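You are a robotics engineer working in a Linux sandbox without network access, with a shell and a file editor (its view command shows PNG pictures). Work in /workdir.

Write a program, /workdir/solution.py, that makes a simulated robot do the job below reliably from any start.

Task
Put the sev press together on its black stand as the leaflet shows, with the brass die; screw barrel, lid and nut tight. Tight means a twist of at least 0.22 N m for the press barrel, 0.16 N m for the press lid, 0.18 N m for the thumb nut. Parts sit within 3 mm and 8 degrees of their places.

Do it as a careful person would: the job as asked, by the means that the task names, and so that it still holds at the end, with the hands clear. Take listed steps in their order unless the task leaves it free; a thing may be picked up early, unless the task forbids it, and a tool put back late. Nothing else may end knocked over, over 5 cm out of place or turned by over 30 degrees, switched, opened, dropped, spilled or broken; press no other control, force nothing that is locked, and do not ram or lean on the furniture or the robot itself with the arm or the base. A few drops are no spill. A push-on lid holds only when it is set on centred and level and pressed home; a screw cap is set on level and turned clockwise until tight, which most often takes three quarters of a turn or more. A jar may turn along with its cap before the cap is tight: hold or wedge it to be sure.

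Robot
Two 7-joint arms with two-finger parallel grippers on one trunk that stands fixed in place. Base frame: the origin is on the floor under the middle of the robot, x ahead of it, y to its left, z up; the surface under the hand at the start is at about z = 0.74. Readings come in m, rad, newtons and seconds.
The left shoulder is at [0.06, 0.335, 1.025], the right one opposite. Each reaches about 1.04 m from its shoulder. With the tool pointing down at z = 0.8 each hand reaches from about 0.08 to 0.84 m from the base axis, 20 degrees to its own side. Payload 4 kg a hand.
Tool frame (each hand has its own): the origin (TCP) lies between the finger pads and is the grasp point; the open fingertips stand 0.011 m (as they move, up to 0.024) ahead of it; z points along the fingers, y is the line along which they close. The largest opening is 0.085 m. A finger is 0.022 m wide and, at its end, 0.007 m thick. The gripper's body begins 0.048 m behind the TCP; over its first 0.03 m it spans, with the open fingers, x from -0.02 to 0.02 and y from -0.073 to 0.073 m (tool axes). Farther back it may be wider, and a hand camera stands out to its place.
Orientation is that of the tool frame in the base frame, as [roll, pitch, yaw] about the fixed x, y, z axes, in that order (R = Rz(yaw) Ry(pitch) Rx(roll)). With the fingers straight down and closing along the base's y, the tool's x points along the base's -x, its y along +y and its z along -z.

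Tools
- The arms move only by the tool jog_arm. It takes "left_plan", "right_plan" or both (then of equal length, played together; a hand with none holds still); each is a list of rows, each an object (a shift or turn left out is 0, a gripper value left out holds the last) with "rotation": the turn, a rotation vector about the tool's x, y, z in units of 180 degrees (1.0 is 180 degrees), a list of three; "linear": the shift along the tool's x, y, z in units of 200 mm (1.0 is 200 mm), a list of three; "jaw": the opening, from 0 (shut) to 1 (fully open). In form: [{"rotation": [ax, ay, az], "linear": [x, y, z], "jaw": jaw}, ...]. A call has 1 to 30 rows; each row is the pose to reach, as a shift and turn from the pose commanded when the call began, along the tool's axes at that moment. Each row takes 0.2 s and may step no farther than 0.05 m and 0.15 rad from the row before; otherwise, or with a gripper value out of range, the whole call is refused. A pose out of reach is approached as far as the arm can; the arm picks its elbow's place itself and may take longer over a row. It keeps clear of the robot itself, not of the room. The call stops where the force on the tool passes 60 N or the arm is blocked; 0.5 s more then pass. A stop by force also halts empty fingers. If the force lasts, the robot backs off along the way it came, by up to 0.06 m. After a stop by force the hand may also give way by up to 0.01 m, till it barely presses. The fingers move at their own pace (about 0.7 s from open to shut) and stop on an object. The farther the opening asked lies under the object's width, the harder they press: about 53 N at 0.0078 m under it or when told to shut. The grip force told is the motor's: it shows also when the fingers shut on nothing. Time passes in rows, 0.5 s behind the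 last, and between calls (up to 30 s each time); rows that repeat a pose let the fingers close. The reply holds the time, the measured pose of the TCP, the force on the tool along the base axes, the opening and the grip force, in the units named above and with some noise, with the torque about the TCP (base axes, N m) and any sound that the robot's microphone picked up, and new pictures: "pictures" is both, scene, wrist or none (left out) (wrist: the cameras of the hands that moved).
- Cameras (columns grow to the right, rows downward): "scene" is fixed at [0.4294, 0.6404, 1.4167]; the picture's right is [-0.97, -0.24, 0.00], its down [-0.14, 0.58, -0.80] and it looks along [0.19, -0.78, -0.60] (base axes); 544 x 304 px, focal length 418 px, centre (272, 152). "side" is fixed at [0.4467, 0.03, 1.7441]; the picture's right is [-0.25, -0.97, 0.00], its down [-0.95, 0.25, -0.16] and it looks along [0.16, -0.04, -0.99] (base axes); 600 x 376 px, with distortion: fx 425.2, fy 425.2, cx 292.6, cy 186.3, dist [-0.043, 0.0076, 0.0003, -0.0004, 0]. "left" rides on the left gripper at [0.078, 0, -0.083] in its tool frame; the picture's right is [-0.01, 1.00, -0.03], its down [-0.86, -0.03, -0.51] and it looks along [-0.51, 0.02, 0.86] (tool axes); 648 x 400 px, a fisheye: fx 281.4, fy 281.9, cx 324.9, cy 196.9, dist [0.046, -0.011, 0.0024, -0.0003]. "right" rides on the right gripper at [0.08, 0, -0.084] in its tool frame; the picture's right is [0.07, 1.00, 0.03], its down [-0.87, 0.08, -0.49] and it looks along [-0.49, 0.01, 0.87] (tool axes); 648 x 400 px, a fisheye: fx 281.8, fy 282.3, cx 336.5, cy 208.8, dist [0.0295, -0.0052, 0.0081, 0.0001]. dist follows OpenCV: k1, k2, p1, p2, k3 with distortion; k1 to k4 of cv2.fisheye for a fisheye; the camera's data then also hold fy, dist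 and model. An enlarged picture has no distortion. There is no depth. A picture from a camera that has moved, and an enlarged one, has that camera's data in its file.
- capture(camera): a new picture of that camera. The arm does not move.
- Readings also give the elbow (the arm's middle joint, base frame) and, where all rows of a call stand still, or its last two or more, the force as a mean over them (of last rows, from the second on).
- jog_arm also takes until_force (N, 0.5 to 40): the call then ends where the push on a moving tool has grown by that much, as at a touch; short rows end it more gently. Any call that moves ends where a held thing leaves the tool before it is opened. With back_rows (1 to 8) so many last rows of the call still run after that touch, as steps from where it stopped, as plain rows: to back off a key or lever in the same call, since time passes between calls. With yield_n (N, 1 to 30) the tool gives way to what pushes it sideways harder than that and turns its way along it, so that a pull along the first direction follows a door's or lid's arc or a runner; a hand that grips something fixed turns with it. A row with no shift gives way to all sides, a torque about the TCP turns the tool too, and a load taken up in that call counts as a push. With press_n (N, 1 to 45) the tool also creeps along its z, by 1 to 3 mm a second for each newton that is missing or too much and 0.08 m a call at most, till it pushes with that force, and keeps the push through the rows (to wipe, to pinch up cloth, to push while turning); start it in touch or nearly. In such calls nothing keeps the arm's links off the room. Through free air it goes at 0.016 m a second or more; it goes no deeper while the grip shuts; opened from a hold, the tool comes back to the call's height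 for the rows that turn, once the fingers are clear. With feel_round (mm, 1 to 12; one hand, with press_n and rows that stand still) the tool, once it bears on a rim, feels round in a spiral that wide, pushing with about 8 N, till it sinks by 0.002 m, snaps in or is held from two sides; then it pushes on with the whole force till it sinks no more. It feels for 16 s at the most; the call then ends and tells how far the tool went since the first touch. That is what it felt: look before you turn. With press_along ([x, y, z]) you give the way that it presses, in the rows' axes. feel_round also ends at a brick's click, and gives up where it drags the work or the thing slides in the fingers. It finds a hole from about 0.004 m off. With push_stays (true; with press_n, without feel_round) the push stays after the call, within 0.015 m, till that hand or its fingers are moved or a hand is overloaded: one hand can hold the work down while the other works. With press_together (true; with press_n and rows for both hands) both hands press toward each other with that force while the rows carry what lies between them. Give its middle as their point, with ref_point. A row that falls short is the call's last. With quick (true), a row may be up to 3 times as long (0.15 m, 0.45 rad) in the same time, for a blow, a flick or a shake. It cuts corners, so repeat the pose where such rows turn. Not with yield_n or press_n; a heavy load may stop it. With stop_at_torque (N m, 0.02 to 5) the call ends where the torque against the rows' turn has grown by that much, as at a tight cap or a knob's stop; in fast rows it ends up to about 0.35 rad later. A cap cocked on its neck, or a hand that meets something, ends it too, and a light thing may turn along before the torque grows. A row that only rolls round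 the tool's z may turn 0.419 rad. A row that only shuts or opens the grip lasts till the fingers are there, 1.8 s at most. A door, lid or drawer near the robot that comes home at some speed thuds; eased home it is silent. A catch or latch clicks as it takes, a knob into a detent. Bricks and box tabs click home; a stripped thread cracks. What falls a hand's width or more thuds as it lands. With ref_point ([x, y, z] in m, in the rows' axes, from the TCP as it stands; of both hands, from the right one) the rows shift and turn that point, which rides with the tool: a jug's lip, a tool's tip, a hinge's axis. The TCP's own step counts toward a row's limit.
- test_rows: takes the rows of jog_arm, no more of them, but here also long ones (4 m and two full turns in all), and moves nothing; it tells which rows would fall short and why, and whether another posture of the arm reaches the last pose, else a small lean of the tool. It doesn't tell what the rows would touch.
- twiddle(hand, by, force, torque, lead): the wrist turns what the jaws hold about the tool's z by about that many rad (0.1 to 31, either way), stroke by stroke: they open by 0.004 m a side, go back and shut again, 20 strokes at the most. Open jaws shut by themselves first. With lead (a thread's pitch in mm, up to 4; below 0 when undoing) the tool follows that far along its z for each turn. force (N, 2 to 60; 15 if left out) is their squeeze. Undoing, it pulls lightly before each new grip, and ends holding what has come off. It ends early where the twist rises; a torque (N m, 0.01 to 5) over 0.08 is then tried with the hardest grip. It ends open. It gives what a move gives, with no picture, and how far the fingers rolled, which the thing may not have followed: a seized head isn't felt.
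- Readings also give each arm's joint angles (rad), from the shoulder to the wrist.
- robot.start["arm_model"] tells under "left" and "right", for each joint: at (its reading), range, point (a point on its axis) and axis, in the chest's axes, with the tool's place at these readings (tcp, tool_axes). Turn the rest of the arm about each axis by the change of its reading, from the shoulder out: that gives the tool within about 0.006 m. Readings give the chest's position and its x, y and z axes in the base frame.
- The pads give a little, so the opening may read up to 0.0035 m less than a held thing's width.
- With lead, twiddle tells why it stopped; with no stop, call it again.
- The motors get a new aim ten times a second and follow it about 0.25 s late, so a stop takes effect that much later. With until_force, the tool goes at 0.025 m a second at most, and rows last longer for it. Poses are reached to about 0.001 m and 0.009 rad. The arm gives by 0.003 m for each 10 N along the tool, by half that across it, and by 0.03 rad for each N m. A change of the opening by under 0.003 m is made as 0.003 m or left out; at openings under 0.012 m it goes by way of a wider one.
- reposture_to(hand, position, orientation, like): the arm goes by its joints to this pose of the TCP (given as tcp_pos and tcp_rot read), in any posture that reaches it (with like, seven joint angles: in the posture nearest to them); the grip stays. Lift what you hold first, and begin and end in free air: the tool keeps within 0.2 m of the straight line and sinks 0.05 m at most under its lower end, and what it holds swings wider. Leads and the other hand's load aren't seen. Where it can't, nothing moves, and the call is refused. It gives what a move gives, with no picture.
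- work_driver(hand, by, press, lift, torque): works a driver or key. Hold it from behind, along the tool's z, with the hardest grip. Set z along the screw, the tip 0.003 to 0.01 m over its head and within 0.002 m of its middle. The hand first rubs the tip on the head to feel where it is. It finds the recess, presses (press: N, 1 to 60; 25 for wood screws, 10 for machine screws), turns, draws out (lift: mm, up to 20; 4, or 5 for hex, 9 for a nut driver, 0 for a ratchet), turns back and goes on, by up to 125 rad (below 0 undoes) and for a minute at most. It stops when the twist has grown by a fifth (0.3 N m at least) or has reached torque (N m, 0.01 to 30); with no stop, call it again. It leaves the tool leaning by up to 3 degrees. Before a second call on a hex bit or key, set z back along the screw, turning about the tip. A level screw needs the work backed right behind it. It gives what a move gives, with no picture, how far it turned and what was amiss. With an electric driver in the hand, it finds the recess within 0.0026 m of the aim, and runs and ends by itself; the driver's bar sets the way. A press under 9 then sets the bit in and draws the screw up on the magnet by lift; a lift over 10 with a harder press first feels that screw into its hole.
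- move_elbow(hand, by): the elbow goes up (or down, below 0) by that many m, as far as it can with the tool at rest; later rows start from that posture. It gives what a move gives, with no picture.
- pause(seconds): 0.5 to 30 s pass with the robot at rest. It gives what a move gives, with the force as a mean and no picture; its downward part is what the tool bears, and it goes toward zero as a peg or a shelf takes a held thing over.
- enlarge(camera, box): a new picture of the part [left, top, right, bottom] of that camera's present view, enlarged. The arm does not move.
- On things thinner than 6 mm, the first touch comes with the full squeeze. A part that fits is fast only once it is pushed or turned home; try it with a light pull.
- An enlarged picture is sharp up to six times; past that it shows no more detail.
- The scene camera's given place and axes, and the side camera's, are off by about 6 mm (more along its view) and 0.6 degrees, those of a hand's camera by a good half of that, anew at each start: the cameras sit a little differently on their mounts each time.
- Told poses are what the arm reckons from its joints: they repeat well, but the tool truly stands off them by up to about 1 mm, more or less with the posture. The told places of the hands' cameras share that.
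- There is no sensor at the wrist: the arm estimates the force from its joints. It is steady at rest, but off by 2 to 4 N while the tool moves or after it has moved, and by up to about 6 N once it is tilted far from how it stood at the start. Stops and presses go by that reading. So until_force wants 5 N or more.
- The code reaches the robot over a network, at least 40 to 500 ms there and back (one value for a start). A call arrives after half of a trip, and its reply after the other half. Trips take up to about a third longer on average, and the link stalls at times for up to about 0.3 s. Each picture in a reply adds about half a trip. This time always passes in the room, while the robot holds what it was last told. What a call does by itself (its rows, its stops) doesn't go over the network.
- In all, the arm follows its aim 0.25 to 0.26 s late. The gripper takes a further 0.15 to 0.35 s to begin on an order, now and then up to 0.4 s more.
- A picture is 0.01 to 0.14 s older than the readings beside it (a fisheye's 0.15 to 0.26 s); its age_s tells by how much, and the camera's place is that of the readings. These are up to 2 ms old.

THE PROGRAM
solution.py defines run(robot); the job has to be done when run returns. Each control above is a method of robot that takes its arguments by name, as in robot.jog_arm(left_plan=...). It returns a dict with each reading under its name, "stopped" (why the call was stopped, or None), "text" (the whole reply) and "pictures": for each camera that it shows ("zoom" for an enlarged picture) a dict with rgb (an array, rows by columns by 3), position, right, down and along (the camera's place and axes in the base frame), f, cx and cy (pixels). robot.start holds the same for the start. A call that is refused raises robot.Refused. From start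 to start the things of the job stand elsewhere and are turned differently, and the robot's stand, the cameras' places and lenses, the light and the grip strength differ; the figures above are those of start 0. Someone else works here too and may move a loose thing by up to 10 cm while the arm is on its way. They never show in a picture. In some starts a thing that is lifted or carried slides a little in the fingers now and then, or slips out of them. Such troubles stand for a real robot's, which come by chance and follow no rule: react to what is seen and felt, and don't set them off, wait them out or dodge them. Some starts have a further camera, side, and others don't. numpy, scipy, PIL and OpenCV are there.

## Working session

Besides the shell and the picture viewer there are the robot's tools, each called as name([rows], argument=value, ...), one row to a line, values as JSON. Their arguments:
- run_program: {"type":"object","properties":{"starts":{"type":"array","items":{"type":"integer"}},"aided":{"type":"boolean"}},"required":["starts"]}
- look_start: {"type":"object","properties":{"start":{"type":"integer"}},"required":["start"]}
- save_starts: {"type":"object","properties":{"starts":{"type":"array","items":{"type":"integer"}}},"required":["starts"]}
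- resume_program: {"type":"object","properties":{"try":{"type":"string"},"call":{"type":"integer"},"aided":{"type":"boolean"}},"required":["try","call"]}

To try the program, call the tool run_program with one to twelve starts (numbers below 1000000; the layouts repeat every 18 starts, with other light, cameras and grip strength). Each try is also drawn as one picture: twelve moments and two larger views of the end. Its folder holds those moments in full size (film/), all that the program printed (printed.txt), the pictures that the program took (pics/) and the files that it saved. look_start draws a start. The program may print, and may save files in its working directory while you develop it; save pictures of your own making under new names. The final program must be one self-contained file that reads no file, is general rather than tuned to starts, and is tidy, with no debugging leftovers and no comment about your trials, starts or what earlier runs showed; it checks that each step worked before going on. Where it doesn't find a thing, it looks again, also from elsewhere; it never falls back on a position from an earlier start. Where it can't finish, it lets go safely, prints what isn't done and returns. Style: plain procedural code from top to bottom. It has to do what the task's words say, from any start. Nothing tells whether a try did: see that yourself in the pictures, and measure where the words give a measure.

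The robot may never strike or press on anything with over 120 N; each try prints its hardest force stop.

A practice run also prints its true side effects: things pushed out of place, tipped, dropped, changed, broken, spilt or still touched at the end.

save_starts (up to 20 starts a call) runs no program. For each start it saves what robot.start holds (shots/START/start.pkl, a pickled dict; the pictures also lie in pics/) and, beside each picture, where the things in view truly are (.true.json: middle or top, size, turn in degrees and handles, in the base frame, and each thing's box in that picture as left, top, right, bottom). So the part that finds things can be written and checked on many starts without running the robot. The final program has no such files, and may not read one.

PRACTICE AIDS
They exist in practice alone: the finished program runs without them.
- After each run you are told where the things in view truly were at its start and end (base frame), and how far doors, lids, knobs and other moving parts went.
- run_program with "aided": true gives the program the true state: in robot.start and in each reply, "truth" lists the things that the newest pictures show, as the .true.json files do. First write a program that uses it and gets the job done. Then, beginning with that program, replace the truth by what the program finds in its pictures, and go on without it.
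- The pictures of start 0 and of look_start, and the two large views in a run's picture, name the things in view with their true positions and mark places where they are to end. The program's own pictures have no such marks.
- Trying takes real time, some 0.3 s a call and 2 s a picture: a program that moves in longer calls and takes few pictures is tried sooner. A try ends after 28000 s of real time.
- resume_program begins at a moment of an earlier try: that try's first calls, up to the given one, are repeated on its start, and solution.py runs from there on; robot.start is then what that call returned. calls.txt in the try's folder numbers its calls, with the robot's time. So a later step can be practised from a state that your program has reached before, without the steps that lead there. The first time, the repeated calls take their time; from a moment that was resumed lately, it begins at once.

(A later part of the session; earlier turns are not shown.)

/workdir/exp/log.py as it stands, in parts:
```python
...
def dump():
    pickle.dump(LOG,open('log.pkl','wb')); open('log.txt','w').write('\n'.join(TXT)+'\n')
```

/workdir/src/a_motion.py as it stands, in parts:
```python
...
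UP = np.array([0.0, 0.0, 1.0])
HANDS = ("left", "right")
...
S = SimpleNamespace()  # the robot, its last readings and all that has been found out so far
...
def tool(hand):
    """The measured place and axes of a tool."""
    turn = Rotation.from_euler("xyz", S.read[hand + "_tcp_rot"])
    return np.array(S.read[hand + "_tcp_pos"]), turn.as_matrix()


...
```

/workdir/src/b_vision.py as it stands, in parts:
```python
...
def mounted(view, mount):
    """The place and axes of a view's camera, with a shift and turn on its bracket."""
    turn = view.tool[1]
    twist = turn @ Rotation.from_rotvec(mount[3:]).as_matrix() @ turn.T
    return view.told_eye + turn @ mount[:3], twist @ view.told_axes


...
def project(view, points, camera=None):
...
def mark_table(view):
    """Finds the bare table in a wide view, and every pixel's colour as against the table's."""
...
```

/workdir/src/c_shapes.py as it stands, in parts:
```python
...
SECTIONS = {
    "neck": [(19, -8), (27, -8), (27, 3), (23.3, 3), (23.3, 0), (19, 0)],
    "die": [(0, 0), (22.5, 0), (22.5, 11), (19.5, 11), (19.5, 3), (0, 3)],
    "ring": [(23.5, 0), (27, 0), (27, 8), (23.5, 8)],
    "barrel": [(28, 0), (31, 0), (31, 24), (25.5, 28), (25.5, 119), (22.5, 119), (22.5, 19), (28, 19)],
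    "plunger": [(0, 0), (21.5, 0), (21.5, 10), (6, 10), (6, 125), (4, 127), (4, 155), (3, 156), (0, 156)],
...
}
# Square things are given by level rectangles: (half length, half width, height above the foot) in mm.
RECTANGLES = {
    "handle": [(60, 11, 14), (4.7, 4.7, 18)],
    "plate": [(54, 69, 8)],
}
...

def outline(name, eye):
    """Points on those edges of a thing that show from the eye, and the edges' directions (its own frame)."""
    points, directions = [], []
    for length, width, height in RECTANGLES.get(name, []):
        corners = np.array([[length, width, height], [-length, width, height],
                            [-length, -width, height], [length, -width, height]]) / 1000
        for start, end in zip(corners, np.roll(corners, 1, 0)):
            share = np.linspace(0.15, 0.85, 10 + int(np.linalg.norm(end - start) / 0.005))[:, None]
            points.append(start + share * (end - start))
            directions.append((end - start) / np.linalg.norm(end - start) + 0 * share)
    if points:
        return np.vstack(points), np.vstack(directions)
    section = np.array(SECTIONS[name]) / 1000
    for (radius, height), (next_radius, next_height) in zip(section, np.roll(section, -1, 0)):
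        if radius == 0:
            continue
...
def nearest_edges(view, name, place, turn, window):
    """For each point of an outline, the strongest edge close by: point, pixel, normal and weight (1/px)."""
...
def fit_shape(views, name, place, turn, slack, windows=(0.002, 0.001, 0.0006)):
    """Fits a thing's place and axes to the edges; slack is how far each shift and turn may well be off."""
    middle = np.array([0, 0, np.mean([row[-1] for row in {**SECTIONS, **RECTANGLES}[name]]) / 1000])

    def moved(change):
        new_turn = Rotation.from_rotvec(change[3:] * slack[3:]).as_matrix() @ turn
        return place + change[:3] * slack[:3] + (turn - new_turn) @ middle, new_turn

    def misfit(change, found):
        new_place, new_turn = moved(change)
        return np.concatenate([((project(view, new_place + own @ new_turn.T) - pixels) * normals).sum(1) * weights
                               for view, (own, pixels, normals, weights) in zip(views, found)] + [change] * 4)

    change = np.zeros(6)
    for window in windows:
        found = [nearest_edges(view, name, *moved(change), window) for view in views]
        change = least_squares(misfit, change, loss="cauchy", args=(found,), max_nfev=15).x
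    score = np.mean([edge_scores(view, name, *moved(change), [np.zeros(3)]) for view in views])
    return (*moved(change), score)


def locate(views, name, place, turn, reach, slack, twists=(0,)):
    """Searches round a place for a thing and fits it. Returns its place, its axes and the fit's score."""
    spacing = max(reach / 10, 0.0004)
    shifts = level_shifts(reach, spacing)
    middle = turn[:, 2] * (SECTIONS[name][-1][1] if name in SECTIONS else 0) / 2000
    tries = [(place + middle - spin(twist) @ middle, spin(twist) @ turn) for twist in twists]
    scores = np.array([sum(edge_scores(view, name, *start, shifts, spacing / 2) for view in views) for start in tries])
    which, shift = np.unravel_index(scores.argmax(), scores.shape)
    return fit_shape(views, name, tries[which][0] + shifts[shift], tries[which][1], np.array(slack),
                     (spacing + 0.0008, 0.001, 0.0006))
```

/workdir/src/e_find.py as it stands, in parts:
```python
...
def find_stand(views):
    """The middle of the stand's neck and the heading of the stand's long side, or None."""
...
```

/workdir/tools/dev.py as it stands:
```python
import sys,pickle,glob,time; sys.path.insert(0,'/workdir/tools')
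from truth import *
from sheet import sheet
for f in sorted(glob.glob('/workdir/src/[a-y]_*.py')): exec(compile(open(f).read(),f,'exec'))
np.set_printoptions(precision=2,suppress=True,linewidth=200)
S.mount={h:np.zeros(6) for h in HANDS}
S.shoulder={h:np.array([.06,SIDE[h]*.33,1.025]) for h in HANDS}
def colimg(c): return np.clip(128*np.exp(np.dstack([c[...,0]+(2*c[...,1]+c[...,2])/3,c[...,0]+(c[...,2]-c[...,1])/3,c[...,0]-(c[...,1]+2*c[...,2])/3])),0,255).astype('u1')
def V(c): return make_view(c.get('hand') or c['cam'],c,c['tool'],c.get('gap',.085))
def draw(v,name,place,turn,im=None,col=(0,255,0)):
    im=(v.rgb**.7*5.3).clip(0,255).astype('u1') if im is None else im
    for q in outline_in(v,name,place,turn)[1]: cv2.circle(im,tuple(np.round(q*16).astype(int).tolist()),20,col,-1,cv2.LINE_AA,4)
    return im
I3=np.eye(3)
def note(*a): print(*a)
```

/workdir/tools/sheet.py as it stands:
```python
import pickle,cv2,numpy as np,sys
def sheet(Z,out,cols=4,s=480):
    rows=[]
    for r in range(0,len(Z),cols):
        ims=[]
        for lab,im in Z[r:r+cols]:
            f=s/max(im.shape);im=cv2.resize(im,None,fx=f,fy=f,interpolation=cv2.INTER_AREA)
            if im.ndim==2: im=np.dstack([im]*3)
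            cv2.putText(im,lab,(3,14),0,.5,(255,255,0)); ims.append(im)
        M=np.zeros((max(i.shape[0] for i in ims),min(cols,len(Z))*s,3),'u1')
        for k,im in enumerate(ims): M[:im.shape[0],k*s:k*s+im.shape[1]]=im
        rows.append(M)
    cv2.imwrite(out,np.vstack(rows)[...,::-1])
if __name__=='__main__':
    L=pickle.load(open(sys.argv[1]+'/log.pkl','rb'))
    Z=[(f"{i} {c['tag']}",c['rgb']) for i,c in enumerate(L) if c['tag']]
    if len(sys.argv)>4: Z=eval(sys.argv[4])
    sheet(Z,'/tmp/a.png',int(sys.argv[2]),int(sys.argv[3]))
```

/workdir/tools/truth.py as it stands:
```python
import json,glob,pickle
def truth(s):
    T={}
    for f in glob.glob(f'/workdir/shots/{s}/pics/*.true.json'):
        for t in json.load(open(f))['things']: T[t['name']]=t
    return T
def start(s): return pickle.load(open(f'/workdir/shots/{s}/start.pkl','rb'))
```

run_program(starts=[12,13,14,15,16,17,20,21,22,23], aided=true)

```text
start 12: the program ran to its end; ended at 64 s after 40 calls; force stops 0; side effects: none; picture: runs/019_start12/film.png
truly, at the start (base frame, m): fine sev die middle [0.717, 0.271, 0.744], turned 98.0 degrees; sealing ring middle [0.631, 0.378, 0.742], turned 163.0 degrees; press plunger middle [0.615, -0.027, 0.816], turned 165.0 degrees; rubber buffer middle [0.524, 0.19, 0.745], turned 99.0 degrees; press handle middle [0.471, 0.028, 0.747], turned 171.0 degrees; steel washer middle [0.39, 0.174, 0.753], turned -83.0 degrees; press barrel middle [0.741, 0.094, 0.767], turned 83.0 degrees; press lid middle [0.442, -0.031, 0.747], turned -105.0 degrees; thumb nut middle [0.769, -0.052, 0.744], turned 45.0 degrees; washer rest middle [0.39, 0.174, 0.745], turned -83.0 degrees; star die middle [0.487, 0.296, 0.744], turned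 -103.0 degrees
truly, at the end (base frame, m): fine sev die middle [0.717, 0.271, 0.744], turned 98.0 degrees; sealing ring middle [0.631, 0.378, 0.742], turned 163.0 degrees; press plunger middle [0.615, -0.027, 0.816], turned 165.0 degrees; rubber buffer middle [0.524, 0.19, 0.745], turned 99.0 degrees; press handle middle [0.471, 0.028, 0.747], turned 171.0 degrees; steel washer middle [0.39, 0.174, 0.753], turned -83.0 degrees; press barrel middle [0.741, 0.094, 0.767], turned 83.0 degrees; press lid middle [0.442, -0.031, 0.747], turned -105.0 degrees; thumb nut middle [0.769, -0.052, 0.744], turned 45.0 degrees; star die middle [0.487, 0.296, 0.744], turned -103.0 degrees; sev press leaflet middle [0.906, 0.133, 0.871], turned -93.0 degrees; washer rest middle [0.39, 0.174, 0.745], turned -83.0 degrees; ribbon die middle [0.569, 0.443, 0.744], turned -107.0 degrees; wide spacer middle [0.519, 0.554, 0.75], turned -146.0 degrees; narrow spacer middle [0.615, 0.513, 0.744], turned -59.0 degrees; end collar middle [0.512, 0.612, 0.742], turned -122.0 degrees
56

start 13: the program ran to its end; ended at 100 s after 70 calls; force stops 0; side effects: none; picture: runs/019_start13/film.png
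truly, at the start (base frame, m): fine sev die middle [0.639, 0.427, 0.741], turned 179.0 degrees; sealing ring middle [0.771, 0.222, 0.739], turned -163.0 degrees; press plunger middle [0.671, -0.201, 0.813], turned 112.0 degrees; rubber buffer middle [0.456, 0.081, 0.742], turned -95.0 degrees; press handle middle [0.76, -0.058, 0.744], turned -69.0 degrees; steel washer middle [0.479, -0.059, 0.75], turned -125.0 degrees; press barrel middle [0.623, 0.198, 0.764], turned 9.0 degrees; press lid middle [0.639, -0.023, 0.744], turned 29.0 degrees; thumb nut middle [0.646, -0.146, 0.741], turned 57.0 degrees; washer rest middle [0.481, -0.06, 0.742], turned -136.0 degrees; star die middle [0.523, 0.281, 0.741], turned -72.0 degrees; ribbon die middle [0.584, 0.342, 0.741], turned -102.0 degrees; wide spacer middle [0.507, 0.459, 0.747], turned -38.0 degrees; narrow spacer middle [0.569, 0.495, 0.741], turned -53.0 degrees; end collar middle [0.516, 0.554, 0.739], turned -104.0 degrees; narrow spacer middle [0.586, 0.549, 0.741], turned -39.0 degrees
truly, at the end (base frame, m): fine sev die middle [0.639, 0.427, 0.741], turned 179.0 degrees; sealing ring middle [0.771, 0.222, 0.739], turned -163.0 degrees; press plunger middle [0.671, -0.201, 0.813], turned 112.0 degrees; rubber buffer middle [0.456, 0.081, 0.742], turned -95.0 degrees; press handle middle [0.76, -0.058, 0.744], turned -69.0 degrees; steel washer middle [0.479, -0.059, 0.75], turned -125.0 degrees; press barrel middle [0.623, 0.198, 0.764], turned 9.0 degrees; press lid middle [0.639, -0.023, 0.744], turned 29.0 degrees; thumb nut middle [0.646, -0.146, 0.741], turned 57.0 degrees; washer rest middle [0.481, -0.06, 0.742], turned -136.0 degrees; star die middle [0.523, 0.281, 0.741], turned -72.0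 degrees; ribbon die middle [0.584, 0.342, 0.741], turned -102.0 degrees; wide spacer middle [0.507, 0.459, 0.747], turned -38.0 degrees; narrow spacer middle [0.569, 0.495, 0.741], turned -53.0 degrees; end collar middle [0.516, 0.554, 0.739], turned -104.0 degrees; narrow spacer middle [0.586, 0.549, 0.741], turned -39.0 degrees
91

start 14: the program ran to its end; ended at 137 s after 86 calls; force stops 0; side effects: none; picture: runs/019_start14/film.png
truly, at the start (base frame, m): fine sev die middle [0.662, 0.099, 0.74], turned -148.0 degrees; sealing ring middle [0.741, -0.191, 0.738], turned -67.0 degrees; press plunger middle [0.564, -0.359, 0.812], turned 56.0 degrees; rubber buffer middle [0.62, -0.164, 0.741], turned 56.0 degrees; press handle middle [0.524, -0.151, 0.743], turned 127.0 degrees; steel washer middle [0.464, 0.068, 0.749], turned -117.0 degrees; press barrel middle [0.894, 0.173, 0.763], turned 91.0 degrees; press lid middle [0.64, -0.272, 0.743], turned -9.0 degrees; thumb nut middle [0.739, -0.081, 0.74], turned -10.0 degrees; washer rest middle [0.464, 0.068, 0.741], turned -118.0 degrees; star die middle [0.55, 0.145, 0.74], turned -78.0 degrees; ribbon die middle [0.563, 0.277, 0.74], turned -109.0 degrees; wide spacer middle [0.605, 0.337, 0.746], turned -81.0 degrees
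truly, at the end (base frame, m): fine sev die middle [0.662, 0.099, 0.74], turned -148.0 degrees; sealing ring middle [0.741, -0.191, 0.738], turned -67.0 degrees; press plunger middle [0.564, -0.359, 0.812], turned 56.0 degrees; rubber buffer middle [0.62, -0.164, 0.741], turned 56.0 degrees; press handle middle [0.524, -0.151, 0.743], turned 127.0 degrees; steel washer middle [0.464, 0.068, 0.749], turned -117.0 degrees; press barrel middle [0.894, 0.173, 0.763], turned 91.0 degrees; press lid middle [0.64, -0.272, 0.743], turned -9.0 degrees; thumb nut middle [0.739, -0.081, 0.74], turned -10.0 degrees; ribbon die middle [0.563, 0.277, 0.74], turned -109.0 degrees; wide spacer middle [0.605, 0.337, 0.746], turned -81.0 degrees; washer rest middle [0.464, 0.068, 0.741], turned -118.0 degrees; star die middle [0.55, 0.145, 0.74], turned -78.0 degrees; end collar middle [0.593, 0.426, 0.738], turned -71.0 degrees; narrow spacer middle [0.638, 0.388, 0.74], turned -95.0 degrees; end collar middle [0.547, 0.496, 0.738], turned -143.0 degrees
118

start 15: the program ran to its end; ended at 73 s after 40 calls; force stops 0; side effects: none; picture: runs/019_start15/film.png
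truly, at the start (base frame, m): fine sev die middle [0.687, -0.19, 0.744], turned 6.0 degrees; sealing ring middle [0.786, 0.074, 0.743], turned -44.0 degrees; press plunger middle [0.598, -0.113, 0.817], turned 1.0 degrees; rubber buffer middle [0.513, -0.158, 0.746], turned -76.0 degrees; press handle middle [0.474, 0.05, 0.748], turned 123.0 degrees; steel washer middle [0.786, -0.185, 0.754], turned -73.0 degrees; press barrel middle [0.756, 0.209, 0.768], turned -133.0 degrees; press lid middle [0.656, 0.238, 0.748], turned -112.0 degrees; thumb nut middle [0.675, 0.096, 0.745], turned -37.0 degrees; star die middle [0.583, 0.202, 0.744], turned -92.0 degrees; ribbon die middle [0.536, 0.297, 0.744], turned -113.0 degrees; narrow spacer middle [0.633, 0.356, 0.745], turned -43.0 degrees; wide spacer middle [0.565, 0.427, 0.751], turned -45.0 degrees; knurled nut middle [0.729, 0.362, 0.744], turned -96.0 degrees; end collar middle [0.533, 0.487, 0.743], turned -144.0 degrees; washer rest middle [0.786, -0.185, 0.746], turned -74.0 degrees
truly, at the end (base frame, m): fine sev die middle [0.687, -0.19, 0.744], turned 6.0 degrees; sealing ring middle [0.786, 0.074, 0.743], turned -44.0 degrees; press plunger middle [0.598, -0.113, 0.817], turned 1.0 degrees; rubber buffer middle [0.513, -0.158, 0.746], turned -76.0 degrees; press handle middle [0.474, 0.05, 0.748], turned 123.0 degrees; steel washer middle [0.786, -0.185, 0.754], turned -73.0 degrees; press barrel middle [0.756, 0.209, 0.768], turned -133.0 degrees; press lid middle [0.656, 0.238, 0.748], turned -112.0 degrees; thumb nut middle [0.675, 0.096, 0.745], turned -37.0 degrees; washer rest middle [0.786, -0.185, 0.746], turned -74.0 degrees; sev press leaflet middle [0.937, -0.007, 0.872], turned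 -88.0 degrees; ribbon die middle [0.536, 0.297, 0.744], turned -113.0 degrees; wide spacer middle [0.565, 0.427, 0.751], turned -45.0 degrees; star die middle [0.583, 0.202, 0.744], turned -92.0 degrees; end collar middle [0.533, 0.487, 0.743], turned -144.0 degrees; narrow spacer middle [0.633, 0.356, 0.745], turned -43.0 degrees
60

start 16: the program ran to its end; ended at 72 s after 40 calls; force stops 0; side effects: none; picture: runs/019_start16/film.png
truly, at the start (base frame, m): fine sev die middle [0.46, 0.019, 0.754], turned 162.0 degrees; sealing ring middle [0.457, 0.099, 0.752], turned 48.0 degrees; press plunger middle [0.754, 0.007, 0.826], turned -151.0 degrees; rubber buffer middle [0.778, -0.29, 0.755], turned -43.0 degrees; press handle middle [0.577, -0.168, 0.757], turned 69.0 degrees; steel washer middle [0.528, 0.077, 0.763], turned -64.0 degrees; press barrel middle [0.676, 0.238, 0.777], turned 129.0 degrees; press lid middle [0.522, -0.152, 0.757], turned 160.0 degrees; thumb nut middle [0.692, -0.071, 0.754], turned 158.0 degrees; star die middle [0.481, 0.276, 0.754], turned -98.0 degrees; washer rest middle [0.524, 0.075, 0.755], turned -77.0 degrees; ribbon die middle [0.586, 0.371, 0.754], turned -61.0 degrees; wide spacer middle [0.543, 0.441, 0.76], turned -87.0 degrees; narrow spacer middle [0.616, 0.473, 0.754], turned -91.0 degrees; end collar middle [0.543, 0.513, 0.752], turned -139.0 degrees; knurled nut middle [0.667, 0.488, 0.754], turned -64.0 degrees
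truly, at the end (base frame, m): fine sev die middle [0.46, 0.019, 0.754], turned 162.0 degrees; sealing ring middle [0.457, 0.099, 0.752], turned 48.0 degrees; press plunger middle [0.754, 0.007, 0.826], turned -151.0 degrees; rubber buffer middle [0.778, -0.29, 0.755], turned -43.0 degrees; press handle middle [0.577, -0.168, 0.757], turned 69.0 degrees; steel washer middle [0.528, 0.077, 0.763], turned -64.0 degrees; press barrel middle [0.676, 0.238, 0.777], turned 129.0 degrees; press lid middle [0.522, -0.152, 0.757], turned 160.0 degrees; thumb nut middle [0.692, -0.071, 0.754], turned 158.0 degrees; washer rest middle [0.524, 0.075, 0.755], turned -77.0 degrees; sev press leaflet middle [0.898, 0.054, 0.881], turned -91.0 degrees; star die middle [0.481, 0.276, 0.754], turned -98.0 degrees; wide spacer middle [0.543, 0.441, 0.76], turned -87.0 degrees; ribbon die middle [0.586, 0.371, 0.754], turned -61.0 degrees; end collar middle [0.543, 0.513, 0.752], turned -139.0 degrees; narrow spacer middle [0.616, 0.473, 0.754], turned -91.0 degrees
62

start 17: the program ran to its end; ended at 150 s after 78 calls; force stops 0; side effects: none; picture: runs/019_start17/film.png
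truly, at the start (base frame, m): fine sev die middle [0.538, -0.243, 0.741], turned 110.0 degrees; sealing ring middle [0.493, 0.21, 0.74], turned 108.0 degrees; press plunger middle [0.496, -0.079, 0.814], turned -138.0 degrees; rubber buffer middle [0.382, 0.261, 0.743], turned -154.0 degrees; press handle middle [0.407, 0.11, 0.745], turned 172.0 degrees; steel washer middle [0.613, 0.007, 0.751], turned -50.0 degrees; press barrel middle [0.798, 0.376, 0.764], turned 118.0 degrees; press lid middle [0.656, 0.305, 0.745], turned -143.0 degrees; thumb nut middle [0.545, 0.03, 0.742], turned -145.0 degrees; star die middle [0.596, 0.355, 0.741], turned -101.0 degrees; ribbon die middle [0.479, 0.426, 0.741], turned -97.0 degrees; washer rest middle [0.613, 0.007, 0.743], turned -46.0 degrees; wide spacer middle [0.513, 0.553, 0.748], turned -92.0 degrees; narrow spacer middle [0.597, 0.551, 0.742], turned -100.0 degrees; knurled nut middle [0.693, 0.502, 0.741], turned -82.0 degrees; narrow spacer middle [0.671, 0.577, 0.742], turned -79.0 degrees
truly, at the end (base frame, m): fine sev die middle [0.538, -0.243, 0.741], turned 110.0 degrees; sealing ring middle [0.493, 0.21, 0.74], turned 108.0 degrees; press plunger middle [0.496, -0.079, 0.814], turned -138.0 degrees; rubber buffer middle [0.382, 0.261, 0.743], turned -154.0 degrees; press handle middle [0.407, 0.11, 0.745], turned 172.0 degrees; steel washer middle [0.613, 0.007, 0.751], turned -50.0 degrees; press barrel middle [0.798, 0.376, 0.764], turned 118.0 degrees; press lid middle [0.656, 0.305, 0.745], turned -143.0 degrees; thumb nut middle [0.545, 0.03, 0.742], turned -145.0 degrees; washer rest middle [0.613, 0.007, 0.743], turned -46.0 degrees; star die middle [0.596, 0.355, 0.741], turned -101.0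 degrees; ribbon die middle [0.479, 0.426, 0.741], turned -97.0 degrees; knurled nut middle [0.693, 0.502, 0.741], turned -82.0 degrees; narrow spacer middle [0.597, 0.551, 0.742], turned -100.0 degrees; wide spacer middle [0.513, 0.553, 0.748], turned -92.0 degrees; narrow spacer middle [0.671, 0.577, 0.742], turned -79.0 degrees
116

start 20: the program ran to its end; ended at 116 s after 74 calls; force stops 0; side effects: none; picture: runs/019_start20/film.png
truly, at the start (base frame, m): fine sev die middle [0.74, -0.181, 0.737], turned 146.0 degrees; sealing ring middle [0.698, 0.182, 0.736], turned -151.0 degrees; press plunger middle [0.551, -0.311, 0.81], turned 2.0 degrees; rubber buffer middle [0.434, -0.136, 0.739], turned 80.0 degrees; press handle middle [0.665, -0.124, 0.741], turned 107.0 degrees; steel washer middle [0.735, -0.295, 0.747], turned -39.0 degrees; press barrel middle [0.8, 0.268, 0.76], turned -5.0 degrees; press lid middle [0.591, -0.117, 0.741], turned -108.0 degrees; thumb nut middle [0.517, -0.001, 0.738], turned 20.0 degrees; star die middle [0.59, 0.172, 0.737], turned -111.0 degrees; ribbon die middle [0.582, 0.311, 0.737], turned -53.0 degrees; wide spacer middle [0.588, 0.388, 0.744], turned -94.0 degrees; washer rest middle [0.735, -0.295, 0.739], turned -39.0 degrees; narrow spacer middle [0.649, 0.441, 0.738], turned -117.0 degrees; narrow spacer middle [0.601, 0.49, 0.738], turned -92.0 degrees
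truly, at the end (base frame, m): fine sev die middle [0.74, -0.181, 0.737], turned 146.0 degrees; sealing ring middle [0.698, 0.182, 0.736], turned -151.0 degrees; press plunger middle [0.551, -0.311, 0.81], turned 2.0 degrees; rubber buffer middle [0.434, -0.136, 0.739], turned 80.0 degrees; press handle middle [0.665, -0.124, 0.741], turned 107.0 degrees; steel washer middle [0.735, -0.295, 0.747], turned -39.0 degrees; press barrel middle [0.8, 0.268, 0.76], turned -5.0 degrees; press lid middle [0.591, -0.117, 0.741], turned -108.0 degrees; thumb nut middle [0.517, -0.001, 0.738], turned 20.0 degrees; wide spacer middle [0.588, 0.388, 0.744], turned -94.0 degrees; ribbon die middle [0.582, 0.311, 0.737], turned -53.0 degrees; star die middle [0.59, 0.172, 0.737], turned -111.0 degrees; end collar middle [0.549, 0.525, 0.736], turned -115.0 degrees; narrow spacer middle [0.601, 0.49, 0.738], turned -92.0 degrees; narrow spacer middle [0.649, 0.441, 0.738], turned -117.0 degrees; end collar middle [0.513, 0.583, 0.736], turned -131.0 degrees
98

start 21: the program ran to its end; ended at 109 s after 82 calls; force stops 0; side effects: none; picture: runs/019_start21/film.png
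truly, at the start (base frame, m): fine sev die middle [0.457, -0.198, 0.744], turned -30.0 degrees; sealing ring middle [0.482, 0.077, 0.743], turned -146.0 degrees; press plunger middle [0.522, -0.288, 0.817], turned 155.0 degrees; rubber buffer middle [0.656, -0.326, 0.746], turned -65.0 degrees; press handle middle [0.656, -0.168, 0.748], turned -90.0 degrees; steel washer middle [0.662, 0.323, 0.754], turned -56.0 degrees; press barrel middle [0.693, 0.17, 0.768], turned 129.0 degrees; press lid middle [0.497, -0.095, 0.748], turned -123.0 degrees; thumb nut middle [0.468, 0.153, 0.745], turned 156.0 degrees; star die middle [0.525, 0.206, 0.744], turned -148.0 degrees; ribbon die middle [0.511, 0.288, 0.744], turned -77.0 degrees; washer rest middle [0.662, 0.323, 0.746], turned -56.0 degrees; wide spacer middle [0.537, 0.4, 0.751], turned -151.0 degrees; narrow spacer middle [0.634, 0.417, 0.745], turned -81.0 degrees; sev press leaflet middle [0.914, -0.009, 0.872], turned -91.0 degrees; knurled nut middle [0.747, 0.382, 0.744], turned -58.0 degrees
truly, at the end (base frame, m): fine sev die middle [0.457, -0.198, 0.744], turned -30.0 degrees; sealing ring middle [0.482, 0.077, 0.743], turned -146.0 degrees; press plunger middle [0.522, -0.288, 0.817], turned 155.0 degrees; rubber buffer middle [0.656, -0.326, 0.746], turned -65.0 degrees; press handle middle [0.656, -0.168, 0.748], turned -90.0 degrees; steel washer middle [0.662, 0.323, 0.754], turned -56.0 degrees; press barrel middle [0.693, 0.17, 0.768], turned 129.0 degrees; press lid middle [0.497, -0.095, 0.748], turned -123.0 degrees; thumb nut middle [0.468, 0.153, 0.745], turned 156.0 degrees; ribbon die middle [0.511, 0.288, 0.744], turned -77.0 degrees; star die middle [0.525, 0.206, 0.744], turned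 -148.0 degrees; wide spacer middle [0.537, 0.4, 0.751], turned -151.0 degrees; washer rest middle [0.662, 0.323, 0.746], turned -56.0 degrees; narrow spacer middle [0.634, 0.417, 0.745], turned -81.0 degrees; end collar middle [0.552, 0.489, 0.743], turned -82.0 degrees; narrow spacer middle [0.641, 0.47, 0.745], turned -97.0 degrees
104

start 22: the program ran to its end; ended at 134 s after 78 calls; force stops 0; side effects: none; picture: runs/019_start22/film.png
truly, at the start (base frame, m): fine sev die middle [0.36, 0.159, 0.739], turned 157.0 degrees; sealing ring middle [0.5, 0.04, 0.738], turned 4.0 degrees; press plunger middle [0.428, -0.09, 0.812], turned 168.0 degrees; rubber buffer middle [0.593, -0.166, 0.741], turned 14.0 degrees; press handle middle [0.759, -0.185, 0.743], turned -43.0 degrees; steel washer middle [0.609, -0.035, 0.749], turned 91.0 degrees; press barrel middle [0.529, 0.197, 0.762], turned -138.0 degrees; press lid middle [0.438, 0.088, 0.743], turned 165.0 degrees; thumb nut middle [0.712, 0.222, 0.74], turned 59.0 degrees; washer rest middle [0.606, -0.031, 0.741], turned -102.0 degrees; star die middle [0.571, 0.312, 0.739], turned -104.0 degrees; ribbon die middle [0.515, 0.425, 0.739], turned -139.0 degrees
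truly, at the end (base frame, m): fine sev die middle [0.36, 0.159, 0.739], turned 157.0 degrees; sealing ring middle [0.5, 0.04, 0.738], turned 4.0 degrees; press plunger middle [0.428, -0.09, 0.812], turned 168.0 degrees; rubber buffer middle [0.593, -0.166, 0.741], turned 14.0 degrees; press handle middle [0.759, -0.185, 0.743], turned -43.0 degrees; steel washer middle [0.609, -0.035, 0.749], turned 91.0 degrees; press barrel middle [0.529, 0.197, 0.762], turned -138.0 degrees; press lid middle [0.438, 0.088, 0.743], turned 165.0 degrees; thumb nut middle [0.712, 0.222, 0.74], turned 59.0 degrees; star die middle [0.571, 0.312, 0.739], turned -104.0 degrees; washer rest middle [0.606, -0.031, 0.741], turned -102.0 degrees; ribbon die middle [0.515, 0.425, 0.739], turned -139.0 degrees; narrow spacer middle [0.639, 0.453, 0.74], turned -134.0 degrees; wide spacer middle [0.557, 0.528, 0.746], turned -104.0 degrees; sev press leaflet middle [0.892, 0.094, 0.866], turned -90.0 degrees; narrow spacer middle [0.621, 0.562, 0.74], turned -47.0 degrees
112

start 23: the program ran to its end; ended at 146 s after 82 calls; force stops 0; side effects: none; picture: runs/019_start23/film.png
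truly, at the start (base frame, m): fine sev die middle [0.535, -0.074, 0.74], turned -6.0 degrees; sealing ring middle [0.588, -0.157, 0.739], turned -49.0 degrees; press plunger middle [0.622, -0.305, 0.813], turned -59.0 degrees; rubber buffer middle [0.738, 0.12, 0.742], turned -45.0 degrees; press handle middle [0.707, -0.269, 0.744], turned -58.0 degrees; steel washer middle [0.728, 0.197, 0.75], turned -68.0 degrees; press barrel middle [0.636, 0.111, 0.767], turned 115.0 degrees; press lid middle [0.55, -0.256, 0.744], turned -163.0 degrees; thumb nut middle [0.551, 0.077, 0.741], turned 59.0 degrees; star die middle [0.566, 0.193, 0.74], turned -38.0 degrees; ribbon die middle [0.55, 0.293, 0.74], turned -112.0 degrees; wide spacer middle [0.535, 0.406, 0.747], turned -102.0 degrees
truly, at the end (base frame, m): fine sev die middle [0.535, -0.074, 0.74], turned -6.0 degrees; sealing ring middle [0.588, -0.157, 0.739], turned -49.0 degrees; press plunger middle [0.622, -0.305, 0.813], turned -59.0 degrees; rubber buffer middle [0.738, 0.12, 0.742], turned -45.0 degrees; press handle middle [0.707, -0.269, 0.744], turned -58.0 degrees; steel washer middle [0.728, 0.197, 0.75], turned -68.0 degrees; press barrel middle [0.636, 0.111, 0.767], turned 115.0 degrees; press lid middle [0.55, -0.256, 0.744], turned -163.0 degrees; thumb nut middle [0.551, 0.077, 0.741], turned 59.0 degrees; wide spacer middle [0.535, 0.406, 0.747], turned -102.0 degrees; ribbon die middle [0.55, 0.293, 0.74], turned -112.0 degrees; star die middle [0.566, 0.193, 0.74], turned -38.0 degrees; end collar middle [0.634, 0.419, 0.739], turned -88.0 degrees; end collar middle [0.543, 0.559, 0.739], turned -121.0 degrees; narrow spacer middle [0.679, 0.381, 0.741], turned -32.0 degrees; narrow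 spacer middle [0.679, 0.463, 0.741], turned -102.0 degrees
117
```

```bash
df -h /workdir | tail -1; du -sh /workdir/runs
```

```text
/dev/vda        252G  2.7G   79G   4% /
1.2G	/workdir/runs
```

```bash
cd /workdir && cat > /tmp/t2.py <<'E'
exec(open('tools/dev.py').read())
Z=[]
for s in (13,17,21):
    for c in pickle.load(open(f'runs/019_start{s}/log.pkl','rb')):
        if c['tag']=='finger':
            v=V(c); im=(v.rgb**.7*5.3).clip(0,255).astype('u1'); Z.append((f"{s} {c['hand']} {c['gap']}",im))
sheet(Z,'/tmp/a.png',4,400)
E
python3 /tmp/t2.py
```

```text
(no output)
```

View /tmp/a.png

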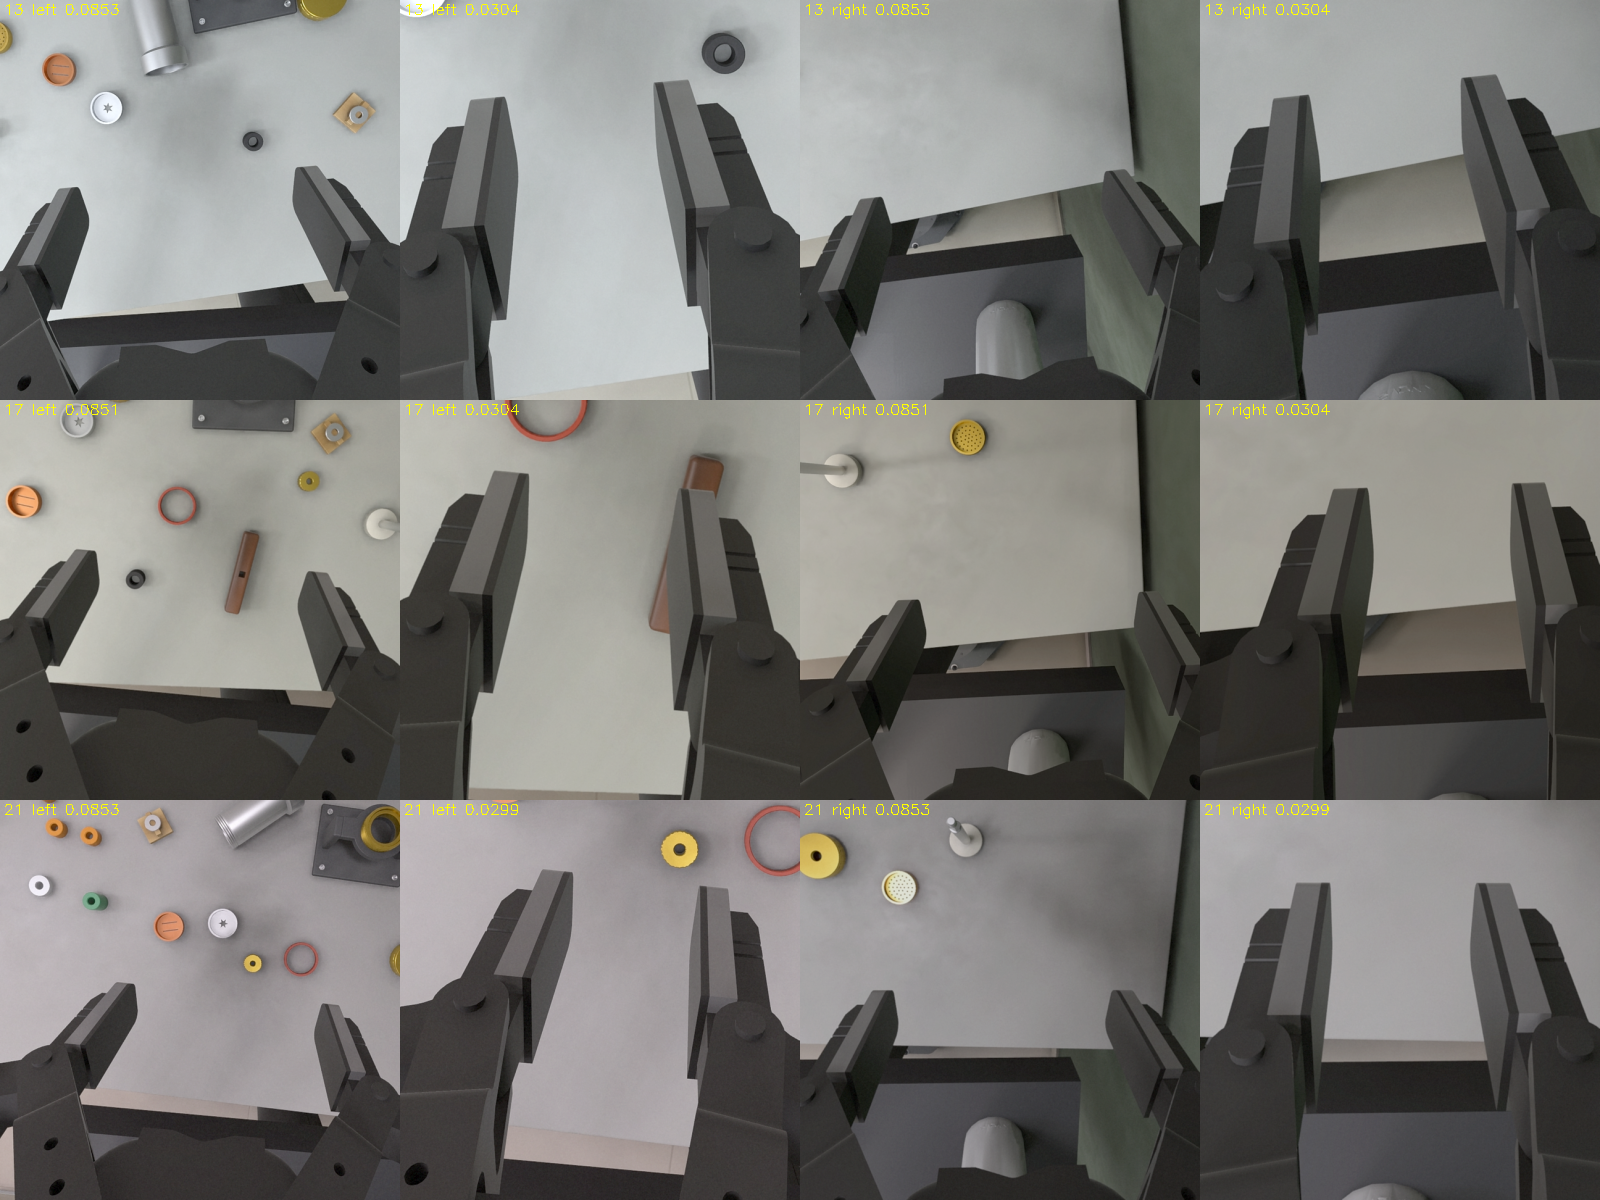

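```bash
cd /workdir && python3 - <<'E'
p='/workdir/src/c_shapes.py'; s=open(p).read()
a=s.index('# Square things'); b=s.index('NECK =')
s=s[:a]+'''# Other things are given by chains of straight edges, in mm. The pads are in the tool's frame.
CHAINS = {
    "handle": [[(60, 11, 14), (-60, 11, 14), (-60, -11, 14), (60, -11, 14), (60, 11, 14)],
               [(4.7, 4.7, 18), (-4.7, 4.7, 18), (-4.7, -4.7, 18), (4.7, -4.7, 18), (4.7, 4.7, 18)]],
    "plate": [[(54, 69, 8), (-54, 69, 8), (-54, -69, 8), (54, -69, 8), (54, 69, 8)]],
    "pads": [[(11, side * 42.5, -27), (11, side * 49.5, -27), (11, side * 49.5, 10.5), (11, side * 42.5, 10.5),
              (-11, side * 42.5, 10.5), (-11, side * 42.5, -27)] for side in (1, -1)],
}
'''+s[b:]
a=s.index('    for length, width, height in'); b=s.index('            share = np.linspace(0.15')
s=s[:a]+'''    for chain in CHAINS.get(name, []):
        for start, end in zip(np.array(chain[:-1]) / 1000, np.array(chain[1:]) / 1000):
'''+s[b:]
s=s.replace('''    middle = np.array([0, 0, np.mean([row[-1] for row in {**SECTIONS, **RECTANGLES}[name]]) / 1000])
''','''    middle = UP * height_of(name) / 2
''')
s=s.replace('''    middle = turn[:, 2] * (SECTIONS[name][-1][1] if name in SECTIONS else 0) / 2000
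''','''    middle = turn[:, 2] * height_of(name) / 2
''')
s=s.replace('''def outline(name, eye):''','''def height_of(name):
    return max(corner[-1] for corner in SECTIONS.get(name) or CHAINS[name][-1]) / 1000


def outline(name, eye):''')
open(p,'w').write(s)
E
cat > /tmp/t3.py <<'E'
exec(open('tools/dev.py').read())
SECTIONS['neck']=[(19, -8), (26.5, -8), (26.5, 3), (23.1, 3), (23.1, 0), (19, 0)]
def pads(y0,y1,e,L,w=11): return [[(w, s*y0, e-L), (w, s*y1, e-L), (w, s*y1, e), (w, s*y0, e),(-w, s*y0, e), (-w, s*y0, e-L)] for s in (1, -1)]
CHAINS['pads30']=pads(15.1,22.1,23,37.5)
D=[]
for s in (12,13,14,15,16,17,20,21,22,23):
    L=pickle.load(open(f'runs/019_start{s}/log.pkl','rb')); S.table=.74; S.mount={h:np.zeros(6) for h in HANDS}
    vs=[V(c) for c in L if c['tag']=='survey']
    for v in vs: mark_table(v)
    note=lambda *a:0
    neck,a=find_stand(vs); tz=truth(s)['press lid']['foot_top_z'][0]
    for h in HANDS:
        N=[V(c) for c in L if c['tag']=='neck' and c['hand']==h]
        fits=[locate([v],'neck',neck,I3,.012,[.004,.004,.01,.001,.001,.001]) for v in N]
        F=[nearest_edges(v,'neck',*f[:2],.0007) for v,f in zip(N,fits)]
        sig=np.array([3,3,3,5,5,5])*1e-3
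        def res(x): return np.concatenate([((project(v,neck+x[6:]*1e-3+o,mounted(v,x[:6]*sig))-u)*n).sum(1)*w*.3 for v,(o,u,n,w) in zip(N,F)]+[x[:6]])
        x=least_squares(res,np.zeros(9),loss='soft_l1').x; m=x[:6]*sig; P=neck+x[6:]*1e-3
        S.mount[h]=m; N=[V(c) for c in L if c['tag']=='neck' and c['hand']==h]
        E=np.array([fit_shape([v],'neck',P,I3,np.array([.002,.002,1e-5,1e-4,1e-4,1e-4]))[0]-P for v in N])*1e3
        out=[]
        for c,n in zip([c for c in L if c['tag']=='finger' and c['hand']==h],('pads','pads30')):
            v=V(c); f=locate([v],n,*v.tool,.006,[.003,.003,.003,1e-4,1e-4,1e-4]); out+=[v.tool[1].T@(f[0]-v.tool[0])*1e3,round(f[2],2)]
        print(s,h[0],len(N),m*1e3,(P-UP*(tz+.079))*1e3,E.std(0)[:2],*out)
        D.append((s,h,m,P))
pickle.dump(D,open('/tmp/cal0.pkl','wb'))
E
python3 /tmp/t3.py
```

```text
12 l 6 [ 3.61 -0.37  2.58 -4.42  1.66 -8.57] [647.01 112.43   0.06] [0.11 0.23] [ 0.01 -0.19  0.72] 0.72 [-0.19 -0.19  0.92] 0.61
12 r 6 [-4.31 -0.28 -0.98  4.08 -1.85 -3.74] [646.03 111.23   1.01] [0.26 0.29] [-0.33 -0.1   1.49] 0.45 [-3.87  0.51 -8.29] 0.25
13 l 10 [  2.3    0.24  -1.96 -10.3    0.04  -3.68] [672.4   83.11   0.65] [0.24 0.2 ] [-0.35 -0.61  0.62] 0.99 [-0.25 -0.61  0.23] 0.91
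13 r 10 [ 0.58  0.08  2.08 -6.43 -4.91  1.02] [672.86  82.29   0.2 ] [0.36 0.5 ] [ 0.01 -0.95  0.64] 0.53 [-0.31 -0.92  0.84] 0.64
14 l 10 [-1.47 -0.67  2.37  8.92  1.31 -4.55] [663.88 -46.88  -0.18] [0.09 0.18] [ 0.43  0.52 -0.2 ] 0.65 [-0.35  0.48  0.38] 0.72
14 r 10 [ 1.84 -0.83 -0.65 -7.46 -1.45  2.13] [663.95 -46.95   0.14] [0.13 0.13] [-0.09 -0.17  0.5 ] 0.58 [-0.83 -0.15  0.97] 0.95
15 l 6 [ 3.47 -1.15 -3.78 12.03 -5.9   0.65] [673.15 -16.91  -0.86] [0.13 0.09] [-0.21  0.23  1.  ] 0.61 [-0.57  0.27  1.84] 0.56
15 r 6 [-1.43 -3.3   2.67 -1.04 -3.29 -9.97] [673.76 -15.97  -1.47] [0.08 0.1 ] [0.02 0.69 1.11] 0.64 [-1.22  0.72  1.37] 0.96
16 l 6 [ 2.98  2.36 -0.92 -2.32  1.7  -0.05] [634.95  58.54   0.21] [0.17 0.17] [ 0.77 -0.46 -0.99] 0.55 [ 1.22 -0.45 -1.65] 0.43
16 r 6 [ 0.18 -0.78  5.88  4.09 -0.91  1.17] [633.59  57.58  -7.28] [0.32 0.27] [0.21 0.18 1.54] 0.65 [-0.74  0.21  2.49] 0.68
17 l 10 [ 0.96  1.11 -3.17 -3.45  1.83 -5.21] [661.12 132.17  -1.03] [0.09 0.16] [-0.06  0.07  0.06] 0.99 [ 0.79  0.12 -0.05] 0.43
17 r 10 [ 2.03 -3.98 -1.94  3.4   6.72 -0.24] [661.29 132.4   -1.8 ] [0.12 0.13] [-0.39  0.34  0.67] 0.85 [-0.16  0.39  0.64] 0.55
20 l 10 [ 0.34  1.54  3.39  1.08 -6.65 -7.27] [678.86  31.96  -1.62] [0.2  0.13] [0.2  0.02 0.6 ] 0.59 [-1.65 -0.03 -0.7 ] 1.0
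20 r 10 [-1.53  1.28  1.93 -3.23 -4.42 -3.58] [678.56  30.56  -0.69] [0.11 0.09] [0.03 0.   0.03] 0.84 [-1.3   0.08 -0.54] 0.8
21 l 10 [  8.24   0.81 -12.44  10.6    1.57   0.19] [666.78   4.7   -0.65] [0.26 0.14] [-0.12  0.02  0.78] 0.66 [-1.64 -4.92 -0.53] 0.1
21 r 10 [ 1.22 -1.39  0.33  0.79 -3.51 -6.77] [666.72   5.29  -8.26] [0.24 0.27] [ 1.28  0.83 -0.79] 0.44 [-0.71  0.18  1.03] 0.65
22 l 10 [ 3.51 -0.08  1.91  4.22  1.53 -6.48] [628.24  96.44  -0.22] [0.09 0.13] [-0.11  0.04  0.89] 0.7 [-0.61  0.1  -0.68] 0.68
22 r 10 [-3.78 -0.55  2.44 -1.48 -3.45  4.35] [628.22  96.38  -0.64] [0.14 0.1 ] [ 0.2   0.09 -0.08] 0.85 [-0.55  0.1  -0.51] 0.61
23 l 10 [-2.7  -1.46  0.9  -2.83  0.52 -2.95] [694.05  -9.21  -1.45] [0.14 0.17] [-0.02 -0.08  0.22] 0.91 [-1.1   0.   -0.47] 0.0
23 r 10 [ 0.7  -0.48  0.04  4.97  0.25 -4.45] [694.1   -9.65  -0.64] [0.17 0.27] [-0.09 -0.01 -0.1 ] 0.81 [-0.65  0.09  0.27] 0.91
```

```bash
cd /workdir && cat > /tmp/t2.py <<'E'
exec(open('tools/dev.py').read())
SECTIONS['neck']=[(19, -8), (26.5, -8), (26.5, 3), (23.1, 3), (23.1, 0), (19, 0)]
D={(s,h):(m,P) for s,h,m,P in pickle.load(open('/tmp/cal0.pkl','rb'))}
Z=[]
for s,h in ((16,'right'),(21,'right'),(22,'left')):
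    S.mount[h],P=D[s,h]
    N=[V(c) for c in pickle.load(open(f'runs/019_start{s}/log.pkl','rb')) if c['tag']=='neck' and c['hand']==h]
    for v in N[:2]+N[-2:]: Z.append((f'{s}',draw(v,'neck',P,I3,v.rgb.copy())))
sheet(Z,'/tmp/a.png',4,480)
E
python3 /tmp/t2.py
```

```text
(no output)
```

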